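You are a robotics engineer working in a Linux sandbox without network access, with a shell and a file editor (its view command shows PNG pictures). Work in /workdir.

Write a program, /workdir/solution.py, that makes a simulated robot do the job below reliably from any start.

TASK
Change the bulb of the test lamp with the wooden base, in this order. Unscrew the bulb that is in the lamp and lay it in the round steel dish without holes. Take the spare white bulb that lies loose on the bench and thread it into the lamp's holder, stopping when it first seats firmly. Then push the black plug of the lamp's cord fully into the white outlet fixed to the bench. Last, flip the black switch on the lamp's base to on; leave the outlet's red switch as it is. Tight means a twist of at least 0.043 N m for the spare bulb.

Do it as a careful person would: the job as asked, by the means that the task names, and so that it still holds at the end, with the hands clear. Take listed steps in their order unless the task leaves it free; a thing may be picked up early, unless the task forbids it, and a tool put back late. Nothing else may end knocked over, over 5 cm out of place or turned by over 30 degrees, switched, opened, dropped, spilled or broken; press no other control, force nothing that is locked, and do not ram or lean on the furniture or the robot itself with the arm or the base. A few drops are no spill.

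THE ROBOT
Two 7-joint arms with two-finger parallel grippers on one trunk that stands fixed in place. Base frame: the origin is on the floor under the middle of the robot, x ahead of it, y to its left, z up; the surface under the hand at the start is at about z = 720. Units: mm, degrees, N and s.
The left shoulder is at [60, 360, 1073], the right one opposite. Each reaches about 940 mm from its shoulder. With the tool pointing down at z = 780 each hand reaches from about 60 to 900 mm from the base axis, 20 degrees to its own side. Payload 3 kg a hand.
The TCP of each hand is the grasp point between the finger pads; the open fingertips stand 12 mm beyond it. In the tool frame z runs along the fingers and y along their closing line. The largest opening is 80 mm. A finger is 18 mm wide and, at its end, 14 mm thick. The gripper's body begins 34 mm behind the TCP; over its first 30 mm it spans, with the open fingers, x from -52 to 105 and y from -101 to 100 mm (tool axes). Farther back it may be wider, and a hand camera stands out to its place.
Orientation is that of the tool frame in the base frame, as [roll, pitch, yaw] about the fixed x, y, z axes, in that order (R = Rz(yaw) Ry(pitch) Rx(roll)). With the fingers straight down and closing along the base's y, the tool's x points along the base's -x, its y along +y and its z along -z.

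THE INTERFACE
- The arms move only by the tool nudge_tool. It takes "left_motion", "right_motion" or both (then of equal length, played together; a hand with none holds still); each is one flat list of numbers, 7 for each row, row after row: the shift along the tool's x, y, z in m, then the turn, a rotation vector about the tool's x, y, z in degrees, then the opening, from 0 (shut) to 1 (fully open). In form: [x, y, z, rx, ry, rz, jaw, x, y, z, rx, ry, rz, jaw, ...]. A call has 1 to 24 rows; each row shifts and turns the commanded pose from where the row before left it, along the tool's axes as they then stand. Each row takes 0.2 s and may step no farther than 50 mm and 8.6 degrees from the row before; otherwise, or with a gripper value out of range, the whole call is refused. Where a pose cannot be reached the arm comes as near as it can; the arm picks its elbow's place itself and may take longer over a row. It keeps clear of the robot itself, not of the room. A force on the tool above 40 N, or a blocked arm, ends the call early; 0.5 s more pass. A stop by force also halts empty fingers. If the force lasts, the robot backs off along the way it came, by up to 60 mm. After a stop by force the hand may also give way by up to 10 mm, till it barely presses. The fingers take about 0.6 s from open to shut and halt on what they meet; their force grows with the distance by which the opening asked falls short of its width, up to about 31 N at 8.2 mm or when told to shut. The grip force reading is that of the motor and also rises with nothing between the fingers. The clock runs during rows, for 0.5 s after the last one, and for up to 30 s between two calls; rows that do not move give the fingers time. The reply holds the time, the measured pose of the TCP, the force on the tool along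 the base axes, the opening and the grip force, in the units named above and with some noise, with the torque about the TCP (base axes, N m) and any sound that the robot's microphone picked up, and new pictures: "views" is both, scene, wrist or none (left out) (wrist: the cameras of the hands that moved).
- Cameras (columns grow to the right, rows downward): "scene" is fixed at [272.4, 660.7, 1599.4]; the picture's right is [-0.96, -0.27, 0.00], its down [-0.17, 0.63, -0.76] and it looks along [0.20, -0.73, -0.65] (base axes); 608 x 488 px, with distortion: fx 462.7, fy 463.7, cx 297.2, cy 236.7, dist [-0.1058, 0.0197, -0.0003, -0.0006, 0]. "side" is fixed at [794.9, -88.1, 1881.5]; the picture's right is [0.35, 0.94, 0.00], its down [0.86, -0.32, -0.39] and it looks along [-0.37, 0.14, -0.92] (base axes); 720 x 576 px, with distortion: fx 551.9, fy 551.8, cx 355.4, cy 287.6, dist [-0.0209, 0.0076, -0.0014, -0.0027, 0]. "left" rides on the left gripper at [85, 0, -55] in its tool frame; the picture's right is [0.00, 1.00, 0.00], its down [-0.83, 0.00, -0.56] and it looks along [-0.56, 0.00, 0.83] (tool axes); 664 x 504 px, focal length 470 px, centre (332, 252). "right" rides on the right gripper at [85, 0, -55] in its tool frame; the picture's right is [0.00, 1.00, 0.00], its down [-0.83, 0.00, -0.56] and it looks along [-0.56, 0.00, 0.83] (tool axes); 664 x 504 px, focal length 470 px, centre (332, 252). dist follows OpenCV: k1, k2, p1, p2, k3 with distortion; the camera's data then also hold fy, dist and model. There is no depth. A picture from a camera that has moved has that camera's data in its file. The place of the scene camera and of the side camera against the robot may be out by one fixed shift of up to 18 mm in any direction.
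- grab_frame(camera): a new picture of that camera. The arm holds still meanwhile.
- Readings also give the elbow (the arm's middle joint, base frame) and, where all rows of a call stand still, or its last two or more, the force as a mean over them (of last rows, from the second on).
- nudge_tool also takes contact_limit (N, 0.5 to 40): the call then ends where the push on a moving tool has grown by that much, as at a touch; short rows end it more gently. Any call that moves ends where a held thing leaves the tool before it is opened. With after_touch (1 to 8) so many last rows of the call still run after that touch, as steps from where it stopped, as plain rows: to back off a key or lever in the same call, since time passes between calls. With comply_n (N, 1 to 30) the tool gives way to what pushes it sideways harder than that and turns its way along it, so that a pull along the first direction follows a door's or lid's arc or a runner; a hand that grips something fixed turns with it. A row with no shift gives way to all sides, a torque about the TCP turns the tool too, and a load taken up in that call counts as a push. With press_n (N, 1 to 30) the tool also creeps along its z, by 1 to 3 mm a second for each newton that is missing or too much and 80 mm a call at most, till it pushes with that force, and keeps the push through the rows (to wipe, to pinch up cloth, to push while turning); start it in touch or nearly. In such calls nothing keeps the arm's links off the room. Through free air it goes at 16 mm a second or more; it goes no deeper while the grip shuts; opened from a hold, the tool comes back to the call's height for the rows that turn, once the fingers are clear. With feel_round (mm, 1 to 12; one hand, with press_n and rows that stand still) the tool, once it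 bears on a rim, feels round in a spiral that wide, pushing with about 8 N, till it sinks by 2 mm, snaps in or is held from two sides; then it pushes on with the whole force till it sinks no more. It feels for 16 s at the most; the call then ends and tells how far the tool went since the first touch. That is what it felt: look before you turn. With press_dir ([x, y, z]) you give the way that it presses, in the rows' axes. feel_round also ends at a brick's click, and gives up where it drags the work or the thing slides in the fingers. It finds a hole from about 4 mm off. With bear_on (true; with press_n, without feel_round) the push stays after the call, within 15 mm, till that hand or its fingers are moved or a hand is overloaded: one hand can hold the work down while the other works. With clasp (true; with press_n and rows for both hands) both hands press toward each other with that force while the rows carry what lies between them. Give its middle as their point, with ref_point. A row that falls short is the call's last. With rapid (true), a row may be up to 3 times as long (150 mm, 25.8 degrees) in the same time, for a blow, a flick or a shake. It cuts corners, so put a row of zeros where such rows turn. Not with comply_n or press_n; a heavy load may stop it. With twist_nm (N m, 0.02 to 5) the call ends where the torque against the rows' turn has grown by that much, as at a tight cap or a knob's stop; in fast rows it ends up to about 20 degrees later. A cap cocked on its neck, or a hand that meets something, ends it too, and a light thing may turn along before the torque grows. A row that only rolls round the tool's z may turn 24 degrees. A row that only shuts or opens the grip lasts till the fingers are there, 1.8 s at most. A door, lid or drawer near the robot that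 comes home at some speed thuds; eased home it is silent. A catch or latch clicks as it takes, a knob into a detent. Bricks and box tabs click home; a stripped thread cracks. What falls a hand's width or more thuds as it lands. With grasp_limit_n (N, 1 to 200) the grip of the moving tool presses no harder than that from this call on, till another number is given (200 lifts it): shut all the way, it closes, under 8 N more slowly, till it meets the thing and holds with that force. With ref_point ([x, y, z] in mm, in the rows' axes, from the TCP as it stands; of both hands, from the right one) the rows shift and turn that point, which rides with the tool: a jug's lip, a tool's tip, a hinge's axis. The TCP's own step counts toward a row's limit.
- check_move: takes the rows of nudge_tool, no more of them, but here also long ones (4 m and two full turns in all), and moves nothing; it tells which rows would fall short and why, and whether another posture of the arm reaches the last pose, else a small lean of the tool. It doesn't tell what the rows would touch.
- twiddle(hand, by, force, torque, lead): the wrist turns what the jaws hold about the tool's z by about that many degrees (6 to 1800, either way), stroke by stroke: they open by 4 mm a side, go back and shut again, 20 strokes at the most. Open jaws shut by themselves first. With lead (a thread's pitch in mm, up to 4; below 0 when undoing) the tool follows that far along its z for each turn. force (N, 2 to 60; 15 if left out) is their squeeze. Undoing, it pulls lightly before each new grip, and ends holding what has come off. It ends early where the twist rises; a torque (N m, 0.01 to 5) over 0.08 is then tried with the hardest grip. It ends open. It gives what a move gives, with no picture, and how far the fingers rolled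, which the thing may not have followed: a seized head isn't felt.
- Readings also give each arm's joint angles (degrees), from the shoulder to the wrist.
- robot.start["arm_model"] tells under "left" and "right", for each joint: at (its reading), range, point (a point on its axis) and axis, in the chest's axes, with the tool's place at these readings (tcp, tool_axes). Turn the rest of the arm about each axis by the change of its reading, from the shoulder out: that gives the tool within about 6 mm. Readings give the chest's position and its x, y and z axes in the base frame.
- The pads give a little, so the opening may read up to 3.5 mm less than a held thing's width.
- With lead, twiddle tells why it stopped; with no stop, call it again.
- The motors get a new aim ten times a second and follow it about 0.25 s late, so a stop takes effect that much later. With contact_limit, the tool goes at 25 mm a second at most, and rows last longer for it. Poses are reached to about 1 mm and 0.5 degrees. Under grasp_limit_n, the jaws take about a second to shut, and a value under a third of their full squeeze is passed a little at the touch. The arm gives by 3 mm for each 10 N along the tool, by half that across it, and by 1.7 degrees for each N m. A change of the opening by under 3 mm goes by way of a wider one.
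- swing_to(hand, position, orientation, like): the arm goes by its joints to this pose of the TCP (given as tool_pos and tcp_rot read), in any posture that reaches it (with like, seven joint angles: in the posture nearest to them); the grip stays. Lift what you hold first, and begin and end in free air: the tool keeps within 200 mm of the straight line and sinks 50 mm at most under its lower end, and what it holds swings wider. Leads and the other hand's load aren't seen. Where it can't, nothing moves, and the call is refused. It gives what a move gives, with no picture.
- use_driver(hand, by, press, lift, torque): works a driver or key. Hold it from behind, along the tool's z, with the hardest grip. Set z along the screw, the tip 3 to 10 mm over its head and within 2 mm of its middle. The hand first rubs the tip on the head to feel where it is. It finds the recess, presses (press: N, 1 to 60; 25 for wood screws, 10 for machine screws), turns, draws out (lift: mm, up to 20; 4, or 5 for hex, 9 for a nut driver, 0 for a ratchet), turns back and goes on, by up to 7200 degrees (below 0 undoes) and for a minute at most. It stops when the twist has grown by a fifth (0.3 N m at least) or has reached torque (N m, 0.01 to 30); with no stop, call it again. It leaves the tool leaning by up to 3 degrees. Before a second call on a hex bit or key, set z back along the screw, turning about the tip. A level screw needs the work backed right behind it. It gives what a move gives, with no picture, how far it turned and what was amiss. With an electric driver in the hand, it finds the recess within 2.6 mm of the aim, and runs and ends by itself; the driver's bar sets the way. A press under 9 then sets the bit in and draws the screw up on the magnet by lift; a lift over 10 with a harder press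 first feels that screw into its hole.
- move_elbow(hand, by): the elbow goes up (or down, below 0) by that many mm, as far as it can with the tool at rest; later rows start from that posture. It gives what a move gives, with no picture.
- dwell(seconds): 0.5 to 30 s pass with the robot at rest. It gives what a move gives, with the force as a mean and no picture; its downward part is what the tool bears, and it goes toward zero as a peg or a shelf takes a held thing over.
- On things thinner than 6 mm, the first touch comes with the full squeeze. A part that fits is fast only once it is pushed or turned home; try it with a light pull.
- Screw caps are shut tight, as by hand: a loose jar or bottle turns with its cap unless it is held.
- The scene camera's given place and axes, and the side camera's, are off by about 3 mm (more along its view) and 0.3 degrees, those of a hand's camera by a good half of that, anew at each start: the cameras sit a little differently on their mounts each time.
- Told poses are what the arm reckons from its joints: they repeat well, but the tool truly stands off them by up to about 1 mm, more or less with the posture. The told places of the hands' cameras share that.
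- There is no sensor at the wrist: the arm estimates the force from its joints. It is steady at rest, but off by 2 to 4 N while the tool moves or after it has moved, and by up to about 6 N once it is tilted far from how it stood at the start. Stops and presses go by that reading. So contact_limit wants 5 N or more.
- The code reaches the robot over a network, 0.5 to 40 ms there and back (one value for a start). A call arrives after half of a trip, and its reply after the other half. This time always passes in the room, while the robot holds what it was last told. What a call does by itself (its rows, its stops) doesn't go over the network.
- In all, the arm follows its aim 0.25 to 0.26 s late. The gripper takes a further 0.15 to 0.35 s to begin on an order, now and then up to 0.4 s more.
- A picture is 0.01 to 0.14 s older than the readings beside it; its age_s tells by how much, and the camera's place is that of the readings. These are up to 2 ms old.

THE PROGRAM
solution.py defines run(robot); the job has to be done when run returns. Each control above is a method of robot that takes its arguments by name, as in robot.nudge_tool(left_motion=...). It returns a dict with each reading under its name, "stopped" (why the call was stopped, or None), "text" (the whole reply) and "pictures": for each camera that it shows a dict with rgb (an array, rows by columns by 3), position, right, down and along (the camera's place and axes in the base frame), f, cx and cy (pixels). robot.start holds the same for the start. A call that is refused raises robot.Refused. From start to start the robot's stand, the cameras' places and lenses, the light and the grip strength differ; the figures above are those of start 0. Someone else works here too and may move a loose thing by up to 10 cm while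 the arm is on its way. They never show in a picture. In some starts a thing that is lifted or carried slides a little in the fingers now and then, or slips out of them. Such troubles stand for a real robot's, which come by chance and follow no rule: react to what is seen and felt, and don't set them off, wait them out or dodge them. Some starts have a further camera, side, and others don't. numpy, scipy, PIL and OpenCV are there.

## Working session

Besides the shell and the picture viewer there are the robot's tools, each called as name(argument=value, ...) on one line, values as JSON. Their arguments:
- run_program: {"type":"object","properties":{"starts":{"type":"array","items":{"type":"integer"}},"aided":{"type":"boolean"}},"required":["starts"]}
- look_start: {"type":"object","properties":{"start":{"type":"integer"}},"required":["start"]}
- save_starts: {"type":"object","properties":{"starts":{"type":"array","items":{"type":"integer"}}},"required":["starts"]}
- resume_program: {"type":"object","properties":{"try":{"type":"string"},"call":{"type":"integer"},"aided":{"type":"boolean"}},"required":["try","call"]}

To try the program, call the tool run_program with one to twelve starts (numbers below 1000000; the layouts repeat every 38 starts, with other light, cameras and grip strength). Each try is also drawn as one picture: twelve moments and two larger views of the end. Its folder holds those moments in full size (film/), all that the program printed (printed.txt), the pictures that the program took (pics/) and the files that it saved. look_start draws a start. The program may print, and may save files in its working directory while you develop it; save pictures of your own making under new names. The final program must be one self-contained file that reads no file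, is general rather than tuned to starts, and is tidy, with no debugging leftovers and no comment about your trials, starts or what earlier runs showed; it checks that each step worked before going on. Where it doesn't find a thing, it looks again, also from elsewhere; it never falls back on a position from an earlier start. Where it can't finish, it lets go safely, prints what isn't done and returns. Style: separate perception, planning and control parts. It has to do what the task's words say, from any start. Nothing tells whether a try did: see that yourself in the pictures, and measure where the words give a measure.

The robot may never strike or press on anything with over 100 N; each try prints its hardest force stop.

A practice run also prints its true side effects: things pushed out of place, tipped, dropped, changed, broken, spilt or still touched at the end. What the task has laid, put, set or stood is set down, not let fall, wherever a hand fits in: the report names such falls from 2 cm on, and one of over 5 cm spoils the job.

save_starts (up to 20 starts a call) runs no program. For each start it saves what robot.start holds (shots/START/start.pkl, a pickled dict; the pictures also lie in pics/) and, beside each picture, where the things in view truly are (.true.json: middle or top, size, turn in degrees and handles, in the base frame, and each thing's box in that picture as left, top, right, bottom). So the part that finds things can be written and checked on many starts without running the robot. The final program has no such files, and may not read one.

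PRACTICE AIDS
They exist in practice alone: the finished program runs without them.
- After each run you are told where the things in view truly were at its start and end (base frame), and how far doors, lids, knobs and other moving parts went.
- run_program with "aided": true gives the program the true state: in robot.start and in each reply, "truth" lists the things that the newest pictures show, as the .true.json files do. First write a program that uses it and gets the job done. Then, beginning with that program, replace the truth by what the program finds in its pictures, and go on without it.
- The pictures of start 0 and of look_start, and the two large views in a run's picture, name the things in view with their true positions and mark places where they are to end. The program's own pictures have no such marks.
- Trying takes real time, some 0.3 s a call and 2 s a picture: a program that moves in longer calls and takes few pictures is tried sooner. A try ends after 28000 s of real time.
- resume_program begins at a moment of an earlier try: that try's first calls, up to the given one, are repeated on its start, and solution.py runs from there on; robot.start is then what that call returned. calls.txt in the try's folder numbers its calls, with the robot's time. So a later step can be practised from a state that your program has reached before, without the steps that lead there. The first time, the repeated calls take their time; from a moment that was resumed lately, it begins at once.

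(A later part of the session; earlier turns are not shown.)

```bash
cd /workdir/dev && cat p6_job.py wrap.py dl.py
```

```text
# ----------------------------------------------------------------------------------------------------------------------
# The job
# ----------------------------------------------------------------------------------------------------------------------

GLOBE_WIDTH, PLUG_WIDTH = 57.5, 27.0
TURNING_GRIP, CARRYING_GRIP, FULL_GRIP = 18, 25, 200
ATTEMPTS = 6


@dataclass
class Load:
    """What the hand carries, and its pose in the tool's frame."""
    parts: list
    grip: Pose


class Job:
    def __init__(self, robot):
        self.arm, self.idle_arm = Arm(robot, "right"), Arm(robot, "left")
        self.eye = Eye(robot, self.arm)
        self.things = {}
        self.bare = np.empty((0, 3))
        self.load = None
        self.holder_is_empty = False
        self.plug_may_be_in = False

    # Getting about and finding things

    def relief(self, margin, but=()):
        return Relief([thing for name, thing in self.things.items() if name not in but], margin)

    def carried(self, tool):
        return solids(self.load.parts, tool @ self.load.grip) if self.load else []

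    def travel(self, goal):
        points = np.vstack([hand_points(self.arm.gap), *self.carried(Pose())])
        self.arm.move(*self.relief(10).route(self.arm.pose, goal, points))

    def choose(self, options, gap=Arm.FULL_GAP, but=()):
        """The first of these tool poses that keeps clear of the things and can be reached, or None."""
        relief, points = self.relief(4, but), hand_points(gap)
        return next((pose for pose in options if relief.is_clear([pose], points) and self.arm.reaches([pose])), None)

    def pick(self, options, gap=Arm.FULL_GAP, but=()):
        pose = self.choose(options, gap, but)
        if pose is None:
            raise Trouble("the hand cannot get to where it is needed")
        return pose

    def view_of(self, thing, distance=230):
        return self.pick(viewpoints(thing.pose.p, distance, self.eye.mount))

    def bare_spots_near(self, place):
        return sorted(self.bare, key=lambda spot: flat_distance(spot, place))

    def look_round(self, wanted):
        """Look over the bench from one place after another till the wanted thing is seen, noting the others too."""
        for overlook in OVERLOOKS:
            self.arm.move(self.arm.pose.at_height(max(self.arm.pose.p[2], BENCH_Z + 200)), overlook)
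            view = self.eye.look()
            if self.load is None:
                self.bare = bare_spots(view)
            for name in dict.fromkeys(["lamp", "outlet", "dish", "plug", wanted]):
                thing = recognise(view, name, self.things, self.carried(view.tool))
                if thing and (name not in self.things or flat_distance(thing.pose.p, self.things[name].pose.p) > 8):
                    self.things[name] = thing
            if wanted in self.things:
                return self.things[wanted]
        raise Trouble(f"the {wanted} is nowhere to be seen")

    def home_in(self, name, station):
        """Go to the pose that station gives for the thing and look, until the thing is where it was expected."""
        for _ in range(5):
            expected = self.things.get(name) or self.look_round(name)
            self.travel(station(expected))
            view = self.eye.look()
            in_front = self.carried(view.tool)
            if name == "lamp" and not self.holder_is_empty:
                in_front += solids(BULB, expected.pose.raised(SEATED_HEIGHT))
            del self.things[name]
            seen = follow(view, expected, in_front) or recognise(view, name, self.things, in_front)
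            if seen:
                self.things[name] = seen
                if seen.kind is expected.kind and flat_distance(seen.pose.p, expected.pose.p) < 8:
                    return seen, view
        raise Trouble(f"the {name} does not stay where it was seen")

    def take(self, name, parts, force, width):
        self.arm.close(force, width)
        self.load = Load(parts, self.arm.pose.inverse() @ self.things.pop(name).pose)

    def set_down(self, goal):
        """Lower the load till it rests, which it should do at the goal, and let go of it."""
        self.arm.move(goal.raised(22), step=12)
        if not self.arm.lean(goal.raised(-10), 5):
            raise Trouble("nothing took the load's weight")
        self.release()

    def release(self):
        self.load = None
        self.arm.open(self.arm.gap + 14)
        self.arm.move(backed_off(self.arm.pose, 50), step=12)
        self.arm.open()

    def let_go(self):
        """Put down what the hand carries, open it and take it up."""
        if self.load and self.arm.holds:
            self.arm.move(self.arm.pose.raised(30), step=10)
            tool = self.arm.pose
            drop = tool.p[2] - np.vstack([*self.carried(tool), tool(hand_points(self.arm.gap))])[:, 2].min()
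            goal = self.pick(Pose(spot + (drop + 1) * UP, tool.R) for spot in self.bare_spots_near(tool.p))
            self.travel(goal.raised(60))
            self.set_down(goal)
        elif self.arm.pose.p[2] < BENCH_Z + 160:
            self.release()
        self.load = None
        self.arm.open()

    # The lamp

    @staticmethod
    def over_lamp(lamp, yaw=45.0):
        return hand(lamp.pose.p, yaw).at_height(BENCH_Z + 175)

    def watch_lamp(self, view, bulb=None, turned=0.0):
        pose = follow_lamp(view, self.things["lamp"].pose, bulb, turned)
        if pose is None:
            raise Trouble("the lamp is not where it was")
        self.things["lamp"] = Thing(LAMP_KIND, pose)
        return pose

    def check_holder(self, name):
        """Look whether the holder has a bulb in it, and if so note it under that name."""
        lamp, view = self.home_in("lamp", self.over_lamp)
        bulb = bulb_in_holder(view, lamp.pose)
        self.holder_is_empty = bulb is None
        if bulb:
            self.things[name] = Thing(STANDING_BULB, bulb)

    def grip_in_holder(self, name, yaw):
        """Grip the bulb in the holder from above. Returns how many degrees of thread it is from its seat."""
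        lamp = self.things["lamp"].pose
        grip = hand(lamp.p, yaw).at_height(self.things[name].pose.p[2] + 1)
        if self.arm.pose.p[2] > grip.p[2] + 20:
            self.arm.move(grip.at_height(self.arm.pose.p[2]))
            self.arm.ease_to(grip)
        else:
            self.arm.roll([wrist_yaw(self.arm.pose) - yaw], 22)
        for _ in range(4):
            view = self.eye.look()
            lamp = self.watch_lamp(view)
            bulb = bulb_in_holder(view, lamp)
            if bulb is None:
                raise Trouble("the bulb is not in the holder")
            error = np.r_[lamp.p[:2], bulb.p[2] + 1] - view.tool.p
            if np.linalg.norm(error) < 0.7:
                break
            self.arm.move(self.arm.pose.shifted(error))
        self.things[name] = Thing(STANDING_BULB, bulb)
        self.arm.close(TURNING_GRIP, GLOBE_WIDTH)
        return (bulb.p[2] - lamp.p[2] - SEATED_HEIGHT) / THREAD_PITCH * 360

    def survey(self):
        self.idle_arm.move(OUT_OF_THE_WAY)
        for name in ("spare bulb", "lamp", "outlet", "dish", "plug"):
            if name not in self.things:
                self.look_round(name)
        sightings = [self.home_in("lamp", lambda lamp: self.over_lamp(lamp, yaw)) for yaw in (135, 50, -35)]
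        views = [view for _, view in sightings]
        if not self.eye.calibrate(views, [self.watch_lamp(view).p for view in views]):
            raise Trouble("the views of the lamp do not agree")

    # The old bulb

    def unscrew(self):
        thread = (LOOSE_HEIGHT - SEATED_HEIGHT) / THREAD_PITCH * 360
        to_go = max(thread - self.grip_in_holder("old bulb", STROKE_YAWS[0]), 0) + 120
        while True:
            stroke = min(to_go, STROKE_YAWS[1] - STROKE_YAWS[0])
            before = self.watch_lamp(self.eye.look(), turned=15)
            self.arm.roll([-15], 6, press_n=8)
            if abs(wrap(self.watch_lamp(self.eye.look(), turned=15).heading - before.heading)) > 10:
                self.arm.roll([15], 6)
                raise Trouble("the lamp turns along with the bulb")
            self.arm.roll([15 - stroke], 14, press_n=4)
            self.arm.open()
            to_go -= stroke
            if to_go < 40:
                return
            self.grip_in_holder("old bulb", STROKE_YAWS[0])

    def lift_out_of_holder(self):
        self.arm.roll([wrist_yaw(self.arm.pose)], 22)
        lamp = self.watch_lamp(self.eye.look(), turned=15)
        bulb = Pose(lamp.p).raised(LOOSE_HEIGHT)
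        self.things["old bulb"] = Thing(STANDING_BULB, bulb)
        self.arm.move(self.pick(slanted_bulb_grips(bulb), but=["old bulb"]))
        self.take("old bulb", BULB, TURNING_GRIP, GLOBE_WIDTH)
        start = self.arm.pose
        self.arm.move(start.raised(7), step=3)
        seen = follow_lamp(self.eye.look(), lamp, bulb.raised(7))
        if seen is None or seen.p[2] - lamp.p[2] > 3:
            self.arm.lean(start, 5)
            self.release()
            raise Trouble("the bulb still hangs in its thread")
        self.arm.move(start.raised(40), step=10)
        self.holder_is_empty = True

    def pick_up_slanted(self, name):
        bulb, _ = self.home_in(name, lambda bulb: backed_off(self.pick(slanted_bulb_grips(bulb.pose), but=[name]), 70))
        grip = self.pick(slanted_bulb_grips(bulb.pose), but=[name])
        self.arm.move(backed_off(grip, 50))
        self.arm.ease_to(grip)
        self.take(name, BULB, CARRYING_GRIP, GLOBE_WIDTH)
        self.arm.move(grip.raised(15), step=8)

    def old_bulb_is_in_dish(self):
        dish, view = self.home_in("dish", lambda dish: self.view_of(dish, 280))
        bulb = bulb_in_dish(view, dish.pose)
        if bulb:
            self.things["old bulb"] = bulb
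        return bulb is not None

    def remove_old_bulb(self):
        self.check_holder("old bulb")
        if not self.holder_is_empty:
            self.unscrew()
            self.lift_out_of_holder()
        elif self.old_bulb_is_in_dish():
            return
        else:
            self.pick_up_slanted("old bulb")

        def laid(dish):
            floor = dish.pose.at_height(BENCH_Z + DISH_FLOOR).p
            return self.pick(bulb_set_downs(self.load.grip, floor, LYING_TILT - 4), but=["dish"])

        dish, _ = self.home_in("dish", lambda dish: laid(dish).raised(70))
        self.set_down(laid(dish))
        if not self.old_bulb_is_in_dish():
            raise Trouble("the old bulb is not in the dish")

    # The spare bulb

    def stand_spare_up(self):
        self.pick_up_slanted("spare bulb")
        goal = self.pick(pose for spot in self.bare_spots_near(self.arm.pose.p)
                         for pose in bulb_set_downs(self.load.grip, spot, 0))
        self.travel(goal.raised(30))
        self.set_down(goal)

    def pick_up_spare(self):
        def grip_on(bulb):
            return self.pick((hand(bulb.pose.p + UP, yaw) for yaw in (45, 0, 90, 135)), but=["spare bulb"])

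        def station(bulb):
            return grip_on(bulb).raised(70) if bulb.kind is STANDING_BULB else self.view_of(bulb)

        bulb, _ = self.home_in("spare bulb", station)
        if bulb.kind is LYING_BULB:
            self.stand_spare_up()
            bulb, _ = self.home_in("spare bulb", station)
        if bulb.kind is LYING_BULB:
            raise Trouble("the spare bulb did not stay upright")
        grip = grip_on(bulb)
        self.arm.move(grip.raised(45))
        self.arm.ease_to(grip)
        self.take("spare bulb", BULB, CARRYING_GRIP, GLOBE_WIDTH)
        self.arm.move(grip.raised(15), step=8)
        self.watch_bulb(self.eye.look())

    def watch_bulb(self, view):
        bulb = held_bulb(view, self.load.grip)
        if bulb is None:
            raise Trouble("the bulb does not sit in the fingers as it should")
        self.load.grip = view.tool.inverse() @ bulb
        return bulb

    def line_up_with_holder(self, aside):
        """Bring the bulb upright, with its foot just over the holder's mouth. Returns the height left."""
        for height in (12, 5, 2.5, 2.5, 2.5, 2.5, 2.5):
            view = self.eye.look()
            bulb = self.watch_bulb(view)
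            foot, mouth = bulb(BULB_FOOT), self.watch_lamp(view, bulb)((*aside, HOLDER_RIM))
            if flat_distance(foot, mouth) < 0.3 and foot[2] - mouth[2] < 3.5:
                return foot[2] - mouth[2]
            righting = turn_between(bulb.R[:, 2], UP) if height > 2.5 else np.eye(3)
            wanted = Pose(mouth + height * UP, righting) @ Pose(-foot) @ view.tool
            self.arm.move(self.arm.pose @ view.tool.inverse() @ wanted, step=5)
        return height

    def put_into_holder(self):
        def station(lamp):
            bulb = self.over_lamp(lamp) @ self.load.grip
            R = turn_between(bulb.R[:, 2], UP) @ self.over_lamp(lamp).R
            return Pose(lamp.pose((0, 0, HOLDER_RIM + 30)) - R @ self.load.grip(BULB_FOOT), R)

        self.home_in("lamp", station)
        self.holder_is_empty = False
        for aside in ((0, 0), (0, 0), (0.7, 0), (-0.7, 0), (0, 0.7), (0, -0.7)):
            on_rim = self.line_up_with_holder(aside)
            on_rim = self.arm.pose.raised(-on_rim)
            self.arm.touch(on_rim.raised(-6), 5)
            if self.arm.pose.p[2] > on_rim.p[2] - 3:
                self.arm.roll([-40, 60, -20], 8, press_n=3)
            if self.arm.pose.p[2] < on_rim.p[2] - 3:
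                self.arm.lean(self.arm.pose.at_height(on_rim.p[2] - 18), 5)
                view = self.eye.look()
                bulb = self.watch_bulb(view)
                if bulb.p[2] - self.watch_lamp(view, bulb).p[2] < LOOSE_HEIGHT + 3:
                    self.things["spare bulb"], self.load = Thing(STANDING_BULB, bulb), None
                    self.arm.open()
                    return
            self.arm.move(on_rim.raised(8), step=4)
        raise Trouble("the bulb does not go into the holder")

    def lamp_follows(self, angle, **options):
        """Turn the bulb in by that angle, and tell whether it took the lamp along."""
        before = self.things["lamp"].pose
        self.arm.roll([angle], 10, THREAD_PITCH, **options)
        return wrap(before.heading - self.watch_lamp(self.eye.look(), turned=-angle).heading) > 2.5

    def screw_in(self):
        """Turn the bulb till it is seated.

        The wrist cannot feel so small a twist. But the lamp stands loose, and the twist that makes it turn on the
        bench under a light push is somewhat more than the one asked for: the bulb is tight once the lamp follows.
        """
        for _ in range(6):
            to_go = self.grip_in_holder("spare bulb", STROKE_YAWS[1] - 20)
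            self.arm.move(self.arm.pose.raised(-1))
            self.watch_lamp(self.eye.look(), turned=-15)
            while wrist_yaw(self.arm.pose) > STROKE_YAWS[0]:
                angle = 24 if to_go > 100 else 8
                to_go -= angle
                if self.lamp_follows(angle) and self.lamp_follows(5, press_n=4):
< truncated lines 337-358 >
...15) for reverse in (False, True)]
        grip = self.pick(grips, PLUG_WIDTH + 18, ["plug"])
        layouts = [Pose(spot, turn("z", heading)) @ PLUG_KIND.rest
                   for spot in self.bare_spots_near(self.things["outlet"].pose((-130, -90, 0)))[:40]
                   for heading in sorted(range(0, 360, 30), key=lambda heading: abs(wrap(heading - plug.heading)))]
        for laid in layouts:
            goal = (laid @ plug.inverse() @ grip).at_height(plug_grip(laid, 0).p[2])
            poses = [goal, plug_grip(laid, 45)]
            if relief.is_clear(poses, points) and self.arm.reaches(poses):
                self.grasp_plug(lambda seen: (seen @ plug.inverse() @ grip).at_height(grip.p[2]))
                self.travel(goal.raised(40))
                self.set_down(goal)
                self.things["plug"] = Thing(PLUG_KIND, laid)
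                return
        raise Trouble("there is no room to take the plug")

    def grasp_plug(self, grip_on):
        self.arm.open(PLUG_WIDTH + 18)
        expected = self.things["plug"].pose
        plug, _ = self.home_in("plug", lambda _: grip_on(expected).raised(70))
        if flat_distance(plug.pose.p, expected.p) > 8:
            raise Trouble("the plug was moved")
        grip = grip_on(plug.pose)
        self.arm.move(grip.raised(25), step=15)
        self.arm.ease_to(grip)
        self.take("plug", PINS + PLUG_BODY, FULL_GRIP, PLUG_WIDTH)
        self.arm.move(grip.raised(50), step=12)

    def pick_up_plug(self):
        for _ in range(3):
            plug, _ = self.home_in("plug", self.view_of)
            if self.choose([plug_grip(plug.pose, 45)], PLUG_WIDTH + 18, ["plug"]):
                self.grasp_plug(lambda seen: plug_grip(seen, 45))
                return
            self.shift_plug(plug.pose)
        raise Trouble("there is no room to take the plug")

    def watch_plug(self, view):
        plug = held_plug(view, self.load.grip)
        if plug is None:
            raise Trouble("the plug does not sit in the fingers as it should")
        self.load.grip = view.tool.inverse() @ plug

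    def insert_plug(self):
        def home(outlet):
            options = [plugged_in(outlet.pose, facing) @ self.load.grip.inverse() for facing in (0, 180)]
            return self.pick(options, PLUG_WIDTH, ["outlet"])

        for aside in ((0, 0), (0, 0), (1.2, 0), (-1.2, 0), (2.4, 0), (-2.4, 0), (0, 1.2), (0, -1.2)):
            self.watch_plug(self.eye.look())
            outlet, view = self.home_in("outlet", lambda outlet: home(outlet).raised(55))
            self.watch_plug(view)
            goal = home(outlet).shifted(outlet.pose.R @ (*aside, 0))
            self.arm.move(goal.raised(PIN_TIPS[0] + 12), step=8)
            for height in (6, 3, 3, 3, 3):
                view = self.eye.look()
                self.watch_plug(view)
                goal = home(outlet).shifted(outlet.pose.R @ (*aside, 0))
                wanted = goal.raised(PIN_TIPS[0] + height)
                error = wanted(self.load.grip(PIN_TIPS)) - view.tool(self.load.grip(PIN_TIPS))
                if height == 3 and np.hypot(*error[:2]) < 0.4:
                    break
                self.arm.move(self.arm.pose.shifted(error), step=4)
            self.arm.lean(self.arm.pose.at_height(goal.p[2] + 8), 10)
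            if self.arm.pose.p[2] < goal.p[2] + PIN_TIPS[0] - 4:
                self.plug_may_be_in = True
                self.arm.touch(self.arm.pose.at_height(goal.p[2]), 12)
                self.arm.press_down(28)
                self.arm.move(self.arm.pose.raised(1))
                self.release()
                return
            self.arm.move(self.arm.pose.raised(15), step=5)
        raise Trouble("the pins do not go into the outlet")

    def measure_plug_gap(self):
        outlet, view = self.home_in("outlet", lambda outlet: hand(outlet.pose((-35, 0, 105)), outlet.pose.heading, -35))
        return plug_gap(view, outlet.pose)

    def plug_in(self):
        self.pick_up_plug()
        self.insert_plug()
        gap = self.measure_plug_gap()
        if gap is None or gap > 1.2:
            raise Trouble("the plug is not fully in")
        self.things["plug"] = Thing(PLUG_KIND, plugged_in(self.things["outlet"].pose, 0))

    # The switch

    def switch_on(self):
        def press_on(lamp):
            return self.pick(switch_presses(lamp.pose), but=["lamp", "spare bulb"])

        def before(lamp, distance, height):
            return press_on(lamp).shifted(lamp.pose.R @ (-distance, 0, height))

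        lamp, view = self.home_in("lamp", lambda lamp: before(lamp, 50, 50))
        if globe_brightness(view, lamp.pose) < 0.9:
            self.arm.move(before(lamp, 15, 15), step=12)
            self.arm.ease_to(before(lamp, 0, 6))
            self.arm.touch(before(lamp, 0, -8), 9)
            self.arm.move(before(lamp, 10, 15), before(lamp, 50, 50), step=10)
            if globe_brightness(self.eye.look(), lamp.pose) < 0.9:
                raise Trouble("the lamp does not light")
        self.arm.move(self.arm.pose.shifted((-40, 0, 150)))


def carry_out(job, step):
    """Try a step till it works, letting go after each failure. Returns None, or what went wrong last."""
    problem = None
    for _ in range(ATTEMPTS):
        try:
            step()
            return None
        except (Trouble, job.arm.robot.Refused) as trouble:
            problem = trouble
            print(f"Setback: {trouble}.")
        try:
            job.let_go()
        except (Trouble, job.arm.robot.Refused) as trouble:
            print(f"Setback while letting go: {trouble}.")
    return problem


def run(robot):
    job = Job(robot)
    steps = [
        ("finding the things", job.survey),
        ("laying the old bulb in the dish", job.remove_old_bulb),
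        ("threading the spare bulb in", job.fit_spare_bulb),
        ("plugging the lamp in", job.plug_in),
        ("switching the lamp on", job.switch_on),
    ]
    for i, (_, step) in enumerate(steps):
        problem = carry_out(job, step)
        if problem:
            print(f"Stopped, as {problem}. Not done: {', '.join(name for name, _ in steps[i:])}.")
            return
    print("Done: the old bulb lies in the dish, and the lamp is lit.")


# ---- dev wrapper ----
_run=run
def run(robot):
    import sys,pickle,traceback,time
    np.set_printoptions(precision=1,suppress=True,linewidth=220)
    real=sys.stdout; log=open('log.txt','w',buffering=1)
    class Tee:
        def write(s,t): real.write(t); log.write(t)
        def flush(s): pass
    sys.stdout=Tee()
    S=dict(n=0,t=0,truth={},job=None,calls=0)
    def L(*a): print('%6.1f c%d'%(S['t'],S['calls']),*a,file=log)
    def fmt(x):
        if isinstance(x,Pose): return 'P%s h%.1f t%.1f'%(x.p,x.heading,x.tilt)
        if isinstance(x,Thing): return fmt(x.pose)
        if isinstance(x,View): return 'v%d'%x.n
        if isinstance(x,(tuple,list)) and len(x)<5: return '('+', '.join(map(fmt,x))+')'
        if isinstance(x,(float,np.floating)): return '%.2f'%x
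        if isinstance(x,(str,int,bool,np.bool_)) or x is None: return str(x)
        if isinstance(x,np.ndarray) and x.size<7: return str(x)
        return '_'
    def trace(o,n,enter=False):
        f=o[n] if isinstance(o,dict) else getattr(o,n)
        def g(*a,**k):
            if enter: L('>>',n,*[fmt(x) for x in a[1:]]); HOOK(n,a)
            r=f(*a,**k)
            if not enter: L('  ',n,*[y for y in map(fmt,a) if y!='_' and (y[0]!='P' or not isinstance(o,dict))],k or '','->',fmt(r))
            return r
        if isinstance(o,dict): o[n]=g
        else: setattr(o,n,g)
    G=globals()
    for n in 'recognise follow follow_lamp bulb_in_holder bulb_in_dish held_bulb held_plug plug_gap globe_brightness'.split(): trace(G,n)
    for n in [n for n in vars(Job) if not n.startswith('_') and n not in('relief','carried','choose','pick','view_of','bare_spots_near','over_lamp','watch_lamp','watch_bulb','watch_plug','travel','lamp_follows') and callable(vars(Job)[n])]: trace(Job,n,True)
    trace(Eye,'calibrate')
    ji=Job.__init__
    def ji2(s,r): ji(s,r); S['job']=s
    Job.__init__=ji2
    class Rb:
        start=robot.start; Refused=robot.Refused
        def nudge_tool(s,**k):
            r=robot.nudge_tool(**k); S['t']=r['clock']; S['calls']+=1
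            ex=[x for x in r['text'].split('\n') if not x.startswith(('left_','right_','chest','clock','stopped')) and 'joints allow' not in x]
            L('    mv',sys._getframe(2).f_code.co_name,{a:b for a,b in k.items() if 'motion' not in a and a!='press_dir'} or '',r['right_tool_pos'],r['right_tcp_rot'],'F',r['right_ft_force'],'g',r['right_finger_gap'],(r['stopped'] or '')[:70],ex or '')
            return r
        def check_move(s,**k):
            r=robot.check_move(**k); S['calls']+=1; L('    chk',r['text'][:160].replace('\n',' | ')); return r
        def grab_frame(s,**k):
            r=robot.grab_frame(**k); S['calls']+=1; S['raw']=r
            for t in r.get('truth',[]):
                if t['name'] in('test lamp','lamp bulb','spare bulb','parts dish','black lamp plug','lamp switch'):
                    v=(t.get('centre',t.get('top')),t.get('yaw',t.get('now')),t.get('tilt'))
                    if S['truth'].get(t['name'])!=v: L('      TRUE',t['name'],*v)
                    S['truth'][t['name']]=v
            return r
        def __getattr__(s,n): return getattr(robot,n)
    lk=Eye.look
    def look(s):
        v=lk(s); S['n']+=1; v.n=S['n']; j=S['job']
        pickle.dump(dict(cam=(v.camera.p,v.camera.R),tool=(v.tool.p,v.tool.R),f=v.focal,c=v.centre,gap=s.arm.gap,white=s.white,offset=s.offset,truth=S['raw'].get('truth'),
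            png=cv2.imencode('.png',S['raw']['pictures']['right']['rgb'])[1],things={k:(t.pose.p,t.pose.R) for k,t in j.things.items()},grip=j.load and (j.load.grip.p,j.load.grip.R)),open('v%03d.pkl'%v.n,'wb'))
        return v
    Eye.look=look
    G.update(S=S,L=L,fmt=fmt)
    try: MAIN(Rb())
    except Exception: traceback.print_exc(file=sys.stdout)
    print('t=%.0f pics=%d calls=%d'%(S['t'],S['n'],S['calls']),'offset',S['job'].eye.offset)
    sys.stdout=real
def HOOK(name,args): pass
def MAIN(robot): _run(robot)
"""dev helpers"""
import pickle, glob, os, sys, numpy as np, cv2
from dataclasses import dataclass
def use(*names):
    g=sys._getframe(1).f_globals
    for n in names: exec(compile(open('/workdir/dev/'+n+'.py').read(),n,'exec'),globals())
    g.update({k:v for k,v in globals().items() if not k.startswith('__')})
@dataclass
class Part:
    tone:str
    vertices:np.ndarray
    shaded_below:float=-1e9
_w={}
def white(run):
    if run not in _w:
        im=pickle.load(open(run+'/over.pkl','rb'))['pictures']['right']['rgb'].astype(np.float32)
        im=cv2.blur(im,(5,5)).reshape(-1,3); m=im.min(1)
        lo,hi=np.percentile(m,[95,99]); c=np.median(im[(m>=lo)&(m<=hi)],0); _w[run]=c/c.mean()*255
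    return _w[run]
def load(f,delta=(0,0,0)):
    d=pickle.load(open(f,'rb')); p=d['pictures']['right']
    R=Rotation.from_matrix(np.array([p['right'],p['down'],p['along']]).T).as_matrix()
    r=d['read']; tool=Pose(r['right_tool_pos'],Rotation.from_euler('xyz',r['right_tcp_rot'],degrees=True).as_matrix())
    v=View((p['rgb']/white(os.path.dirname(f))).astype(np.float32),Pose(p['position']+R@np.array(delta,float),R),p['f'],np.array([p['cx'],p['cy']])-.5,tool,r['right_finger_gap'])
    v.truth={t['name']:t for t in d.get('truth',[])}; v.name=f; v.gap=r['right_finger_gap']
    return v
RUNS=sorted(glob.glob('/workdir/runs/013_start*'))+['/workdir/runs/012_start%d'%i for i in (1,2,3,4,6)]
def draw(v,items,size=500,pad=15,text='',in_front=()):
    pts=[]
    for parts,pose in items:
        for part,px,n,pl in visible_outlines(v,parts,pose,in_front):
            o,s=v.edges(part.tone,px,n,2); pts+=[(p,(abs(a)<1.3)&(b>LEAST_EDGE)) for p,a,b in zip(px,o,s)]
    P=np.array([p for p,_ in pts]) if pts else np.array([[0,0],[664,504]]); c=(P.min(0)+P.max(0))/2; w=(P.max(0)-P.min(0)).max()+2*pad; k=size/w
    M=np.array([[k,0,size/2-k*c[0]],[0,k,size/2-k*c[1]]])
    im=cv2.warpAffine(np.clip(v.image[...,::-1]*255,0,255).astype(np.uint8),M,(size,size),flags=cv2.INTER_CUBIC)
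    for p,ok in pts: cv2.circle(im,tuple(np.rint((M[:,:2]@p+M[:,2])*16).astype(int)),14,(0,255,0) if ok else (0,0,255),-1,cv2.LINE_AA,4)
    cv2.putText(im,'/'.join(getattr(v,'name','').split('/')[-2:])[4:-4]+' '+text,(3,12),0,.42,(0,255,255),1); return im
def sheet(ims,cols,out='/tmp/m.png'):
    ims=list(ims)
    while len(ims)%cols: ims.append(ims[0]*0)
    cv2.imwrite(out,np.vstack([np.hstack(ims[i:i+cols]) for i in range(0,len(ims),cols)]))
def calibrate(build,phi,cases,fixed=(),rounds=4,prior=1.0,minsup=.4):
    """cases: list of dict(view,guess,play,front,[pick]); refines phi (dict)."""
    keys=[k for k in phi if k not in fixed]; phi=dict(phi); phi0=dict(phi)
    for it in range(rounds):
        base=build(**phi); alt=[build(**{**phi,k:phi[k]+.05}) for k in keys]
        H=np.eye(len(keys))/prior**2; g=np.array([phi0[k]-phi[k] for k in keys])/prior**2; sup=[]; res=[]
        for c in cases:
            v=c['view']; idx=c.get('pick',range(len(base))); parts=[base[i] for i in idx]
            pose,s=fit([v],parts,c['guess'],c['play'],c.get('reach',10),c.get('front',())); c['pose']=pose; c['sup']=s; sup.append(s)
            if s<minsup: continue
            A=[];b=[];w=[]
            for part,px,n,pl in visible_outlines(v,parts,pose,c.get('front',())):
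                i=[j for j,q in enumerate(base) if q is part][0]
                o,st=v.edges(part.tone,px,n,3 if it<rounds-2 else 2)
                loc=v.camera.inverse()(pl); sl=np.c_[n,-(n*loc[:,:2]).sum(1)/loc[:,2]]; sl=(sl*v.focal/loc[:,2:])@v.camera.R.T
                uv=v.project(pose(part.vertices)); t=np.c_[-n[:,1],n[:,0]]
                i1=np.argmax((n+1e-3*t)@uv.T,1); i0=np.argmax((n-1e-3*t)@uv.T,1)
                L=((uv[i1]-uv[i0])*t).sum(1); fr=np.clip(((px-uv[i0])*t).sum(1)/np.where(abs(L)<1e-6,1,L),0,1)[:,None]
                J=np.stack([((((a[i].vertices-part.vertices)[i0]*(1-fr)+(a[i].vertices-part.vertices)[i1]*fr)@pose.R.T)*sl).sum(1)/.05 for a in alt],1)
                A.append(np.c_[sl,np.cross(pl-pose.p,sl),J]); b.append(o); w.append(np.clip(st/LEAST_EDGE-.7,0,3)/3/(1+(o/(1.0 if it<rounds-2 else .6))**2))
            A,b,w=map(np.concatenate,(A,b,w)); res.append(np.sqrt((w*b*b).sum()/w.sum()))
            N=(A.T*w)@A; r=(A.T*w)@b; pl=np.array(c['play'],float); st=1/np.r_[pl[:3],np.radians(pl[3:])]**2
            N[:6,:6]+=np.diag(st); r[:6]-=st*np.r_[pose.p-c['guess'].p,Rotation.from_matrix(pose.R@c['guess'].R.T).as_rotvec()]
            K=N[6:,:6]@np.linalg.inv(N[:6,:6]); H+=N[6:,6:]-K@N[:6,6:]; g+=r[6:]-K@r[:6]
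        d=np.linalg.solve(H,g)*1.3
        for k,x in zip(keys,d): phi[k]+=x
        print(it,'sup %.2f min %.2f res %.3f step %.2f'%(np.mean(sup),min(sup),np.mean(res),abs(d).max()),flush=True)
    print({k:round(float(x),2) for k,x in phi.items()})
    return phi
```

```bash
cd /workdir/dev && sed -n 325,365p p6_job.py; ls ../runs | tail -8; ls ../runs/015_start0 | head -20; nproc; free -g
```

```text
        The wrist cannot feel so small a twist. But the lamp stands loose, and the twist that makes it turn on the
        bench under a light push is somewhat more than the one asked for: the bulb is tight once the lamp follows.
        """
        for _ in range(6):
            to_go = self.grip_in_holder("spare bulb", STROKE_YAWS[1] - 20)
            self.arm.move(self.arm.pose.raised(-1))
            self.watch_lamp(self.eye.look(), turned=-15)
            while wrist_yaw(self.arm.pose) > STROKE_YAWS[0]:
                angle = 24 if to_go > 100 else 8
                to_go -= angle
                if self.lamp_follows(angle) and self.lamp_follows(5, press_n=4):
                    self.release()
                    return
            self.arm.open()
        raise Trouble("the bulb turns without seating")

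    def fit_spare_bulb(self):
        if not self.holder_is_empty:
            self.check_holder("spare bulb")
        if self.holder_is_empty:
            self.pick_up_spare()
            self.put_into_holder()
        self.screw_in()
        self.check_holder("spare bulb")
        if self.holder_is_empty or self.things["spare bulb"].pose.p[2] > self.things["lamp"].pose.p[2] + SEATED_HEIGHT + 1.5:
            raise Trouble("the spare bulb is not down on its seat")

    # The plug

    def shift_plug(self, plug):
        """Lay the plug where the hand has room for the slanted grip."""
        relief, points = self.relief(8, ["plug"]), hand_points(PLUG_WIDTH + 18)
        grips = [plug_grip(plug, pitch, reverse) for pitch in (10, 30, -15) for reverse in (False, True)]
        grip = self.pick(grips, PLUG_WIDTH + 18, ["plug"])
        layouts = [Pose(spot, turn("z", heading)) @ PLUG_KIND.rest
                   for spot in self.bare_spots_near(self.things["outlet"].pose((-130, -90, 0)))[:40]
                   for heading in sorted(range(0, 360, 30), key=lambda heading: abs(wrap(heading - plug.heading)))]
        for laid in layouts:
            goal = (laid @ plug.inverse() @ grip).at_height(plug_grip(laid, 0).p[2])
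            poses = [goal, plug_grip(laid, 45)]
013_start5
013_start7
013_start8
013_start9
014_start0
015_start0
015_start1
015_start2
calls.txt
film
film.png
log.txt
pics
printed.txt
solution.py
v001.pkl
v002.pkl
v003.pkl
v004.pkl
v005.pkl
v006.pkl
v007.pkl
v008.pkl
v009.pkl
v010.pkl
v011.pkl
v012.pkl
v013.pkl
2
               total        used        free      shared  buff/cache   available
Mem:               3           0           3           0           0           3
Swap:              0           0           0
```

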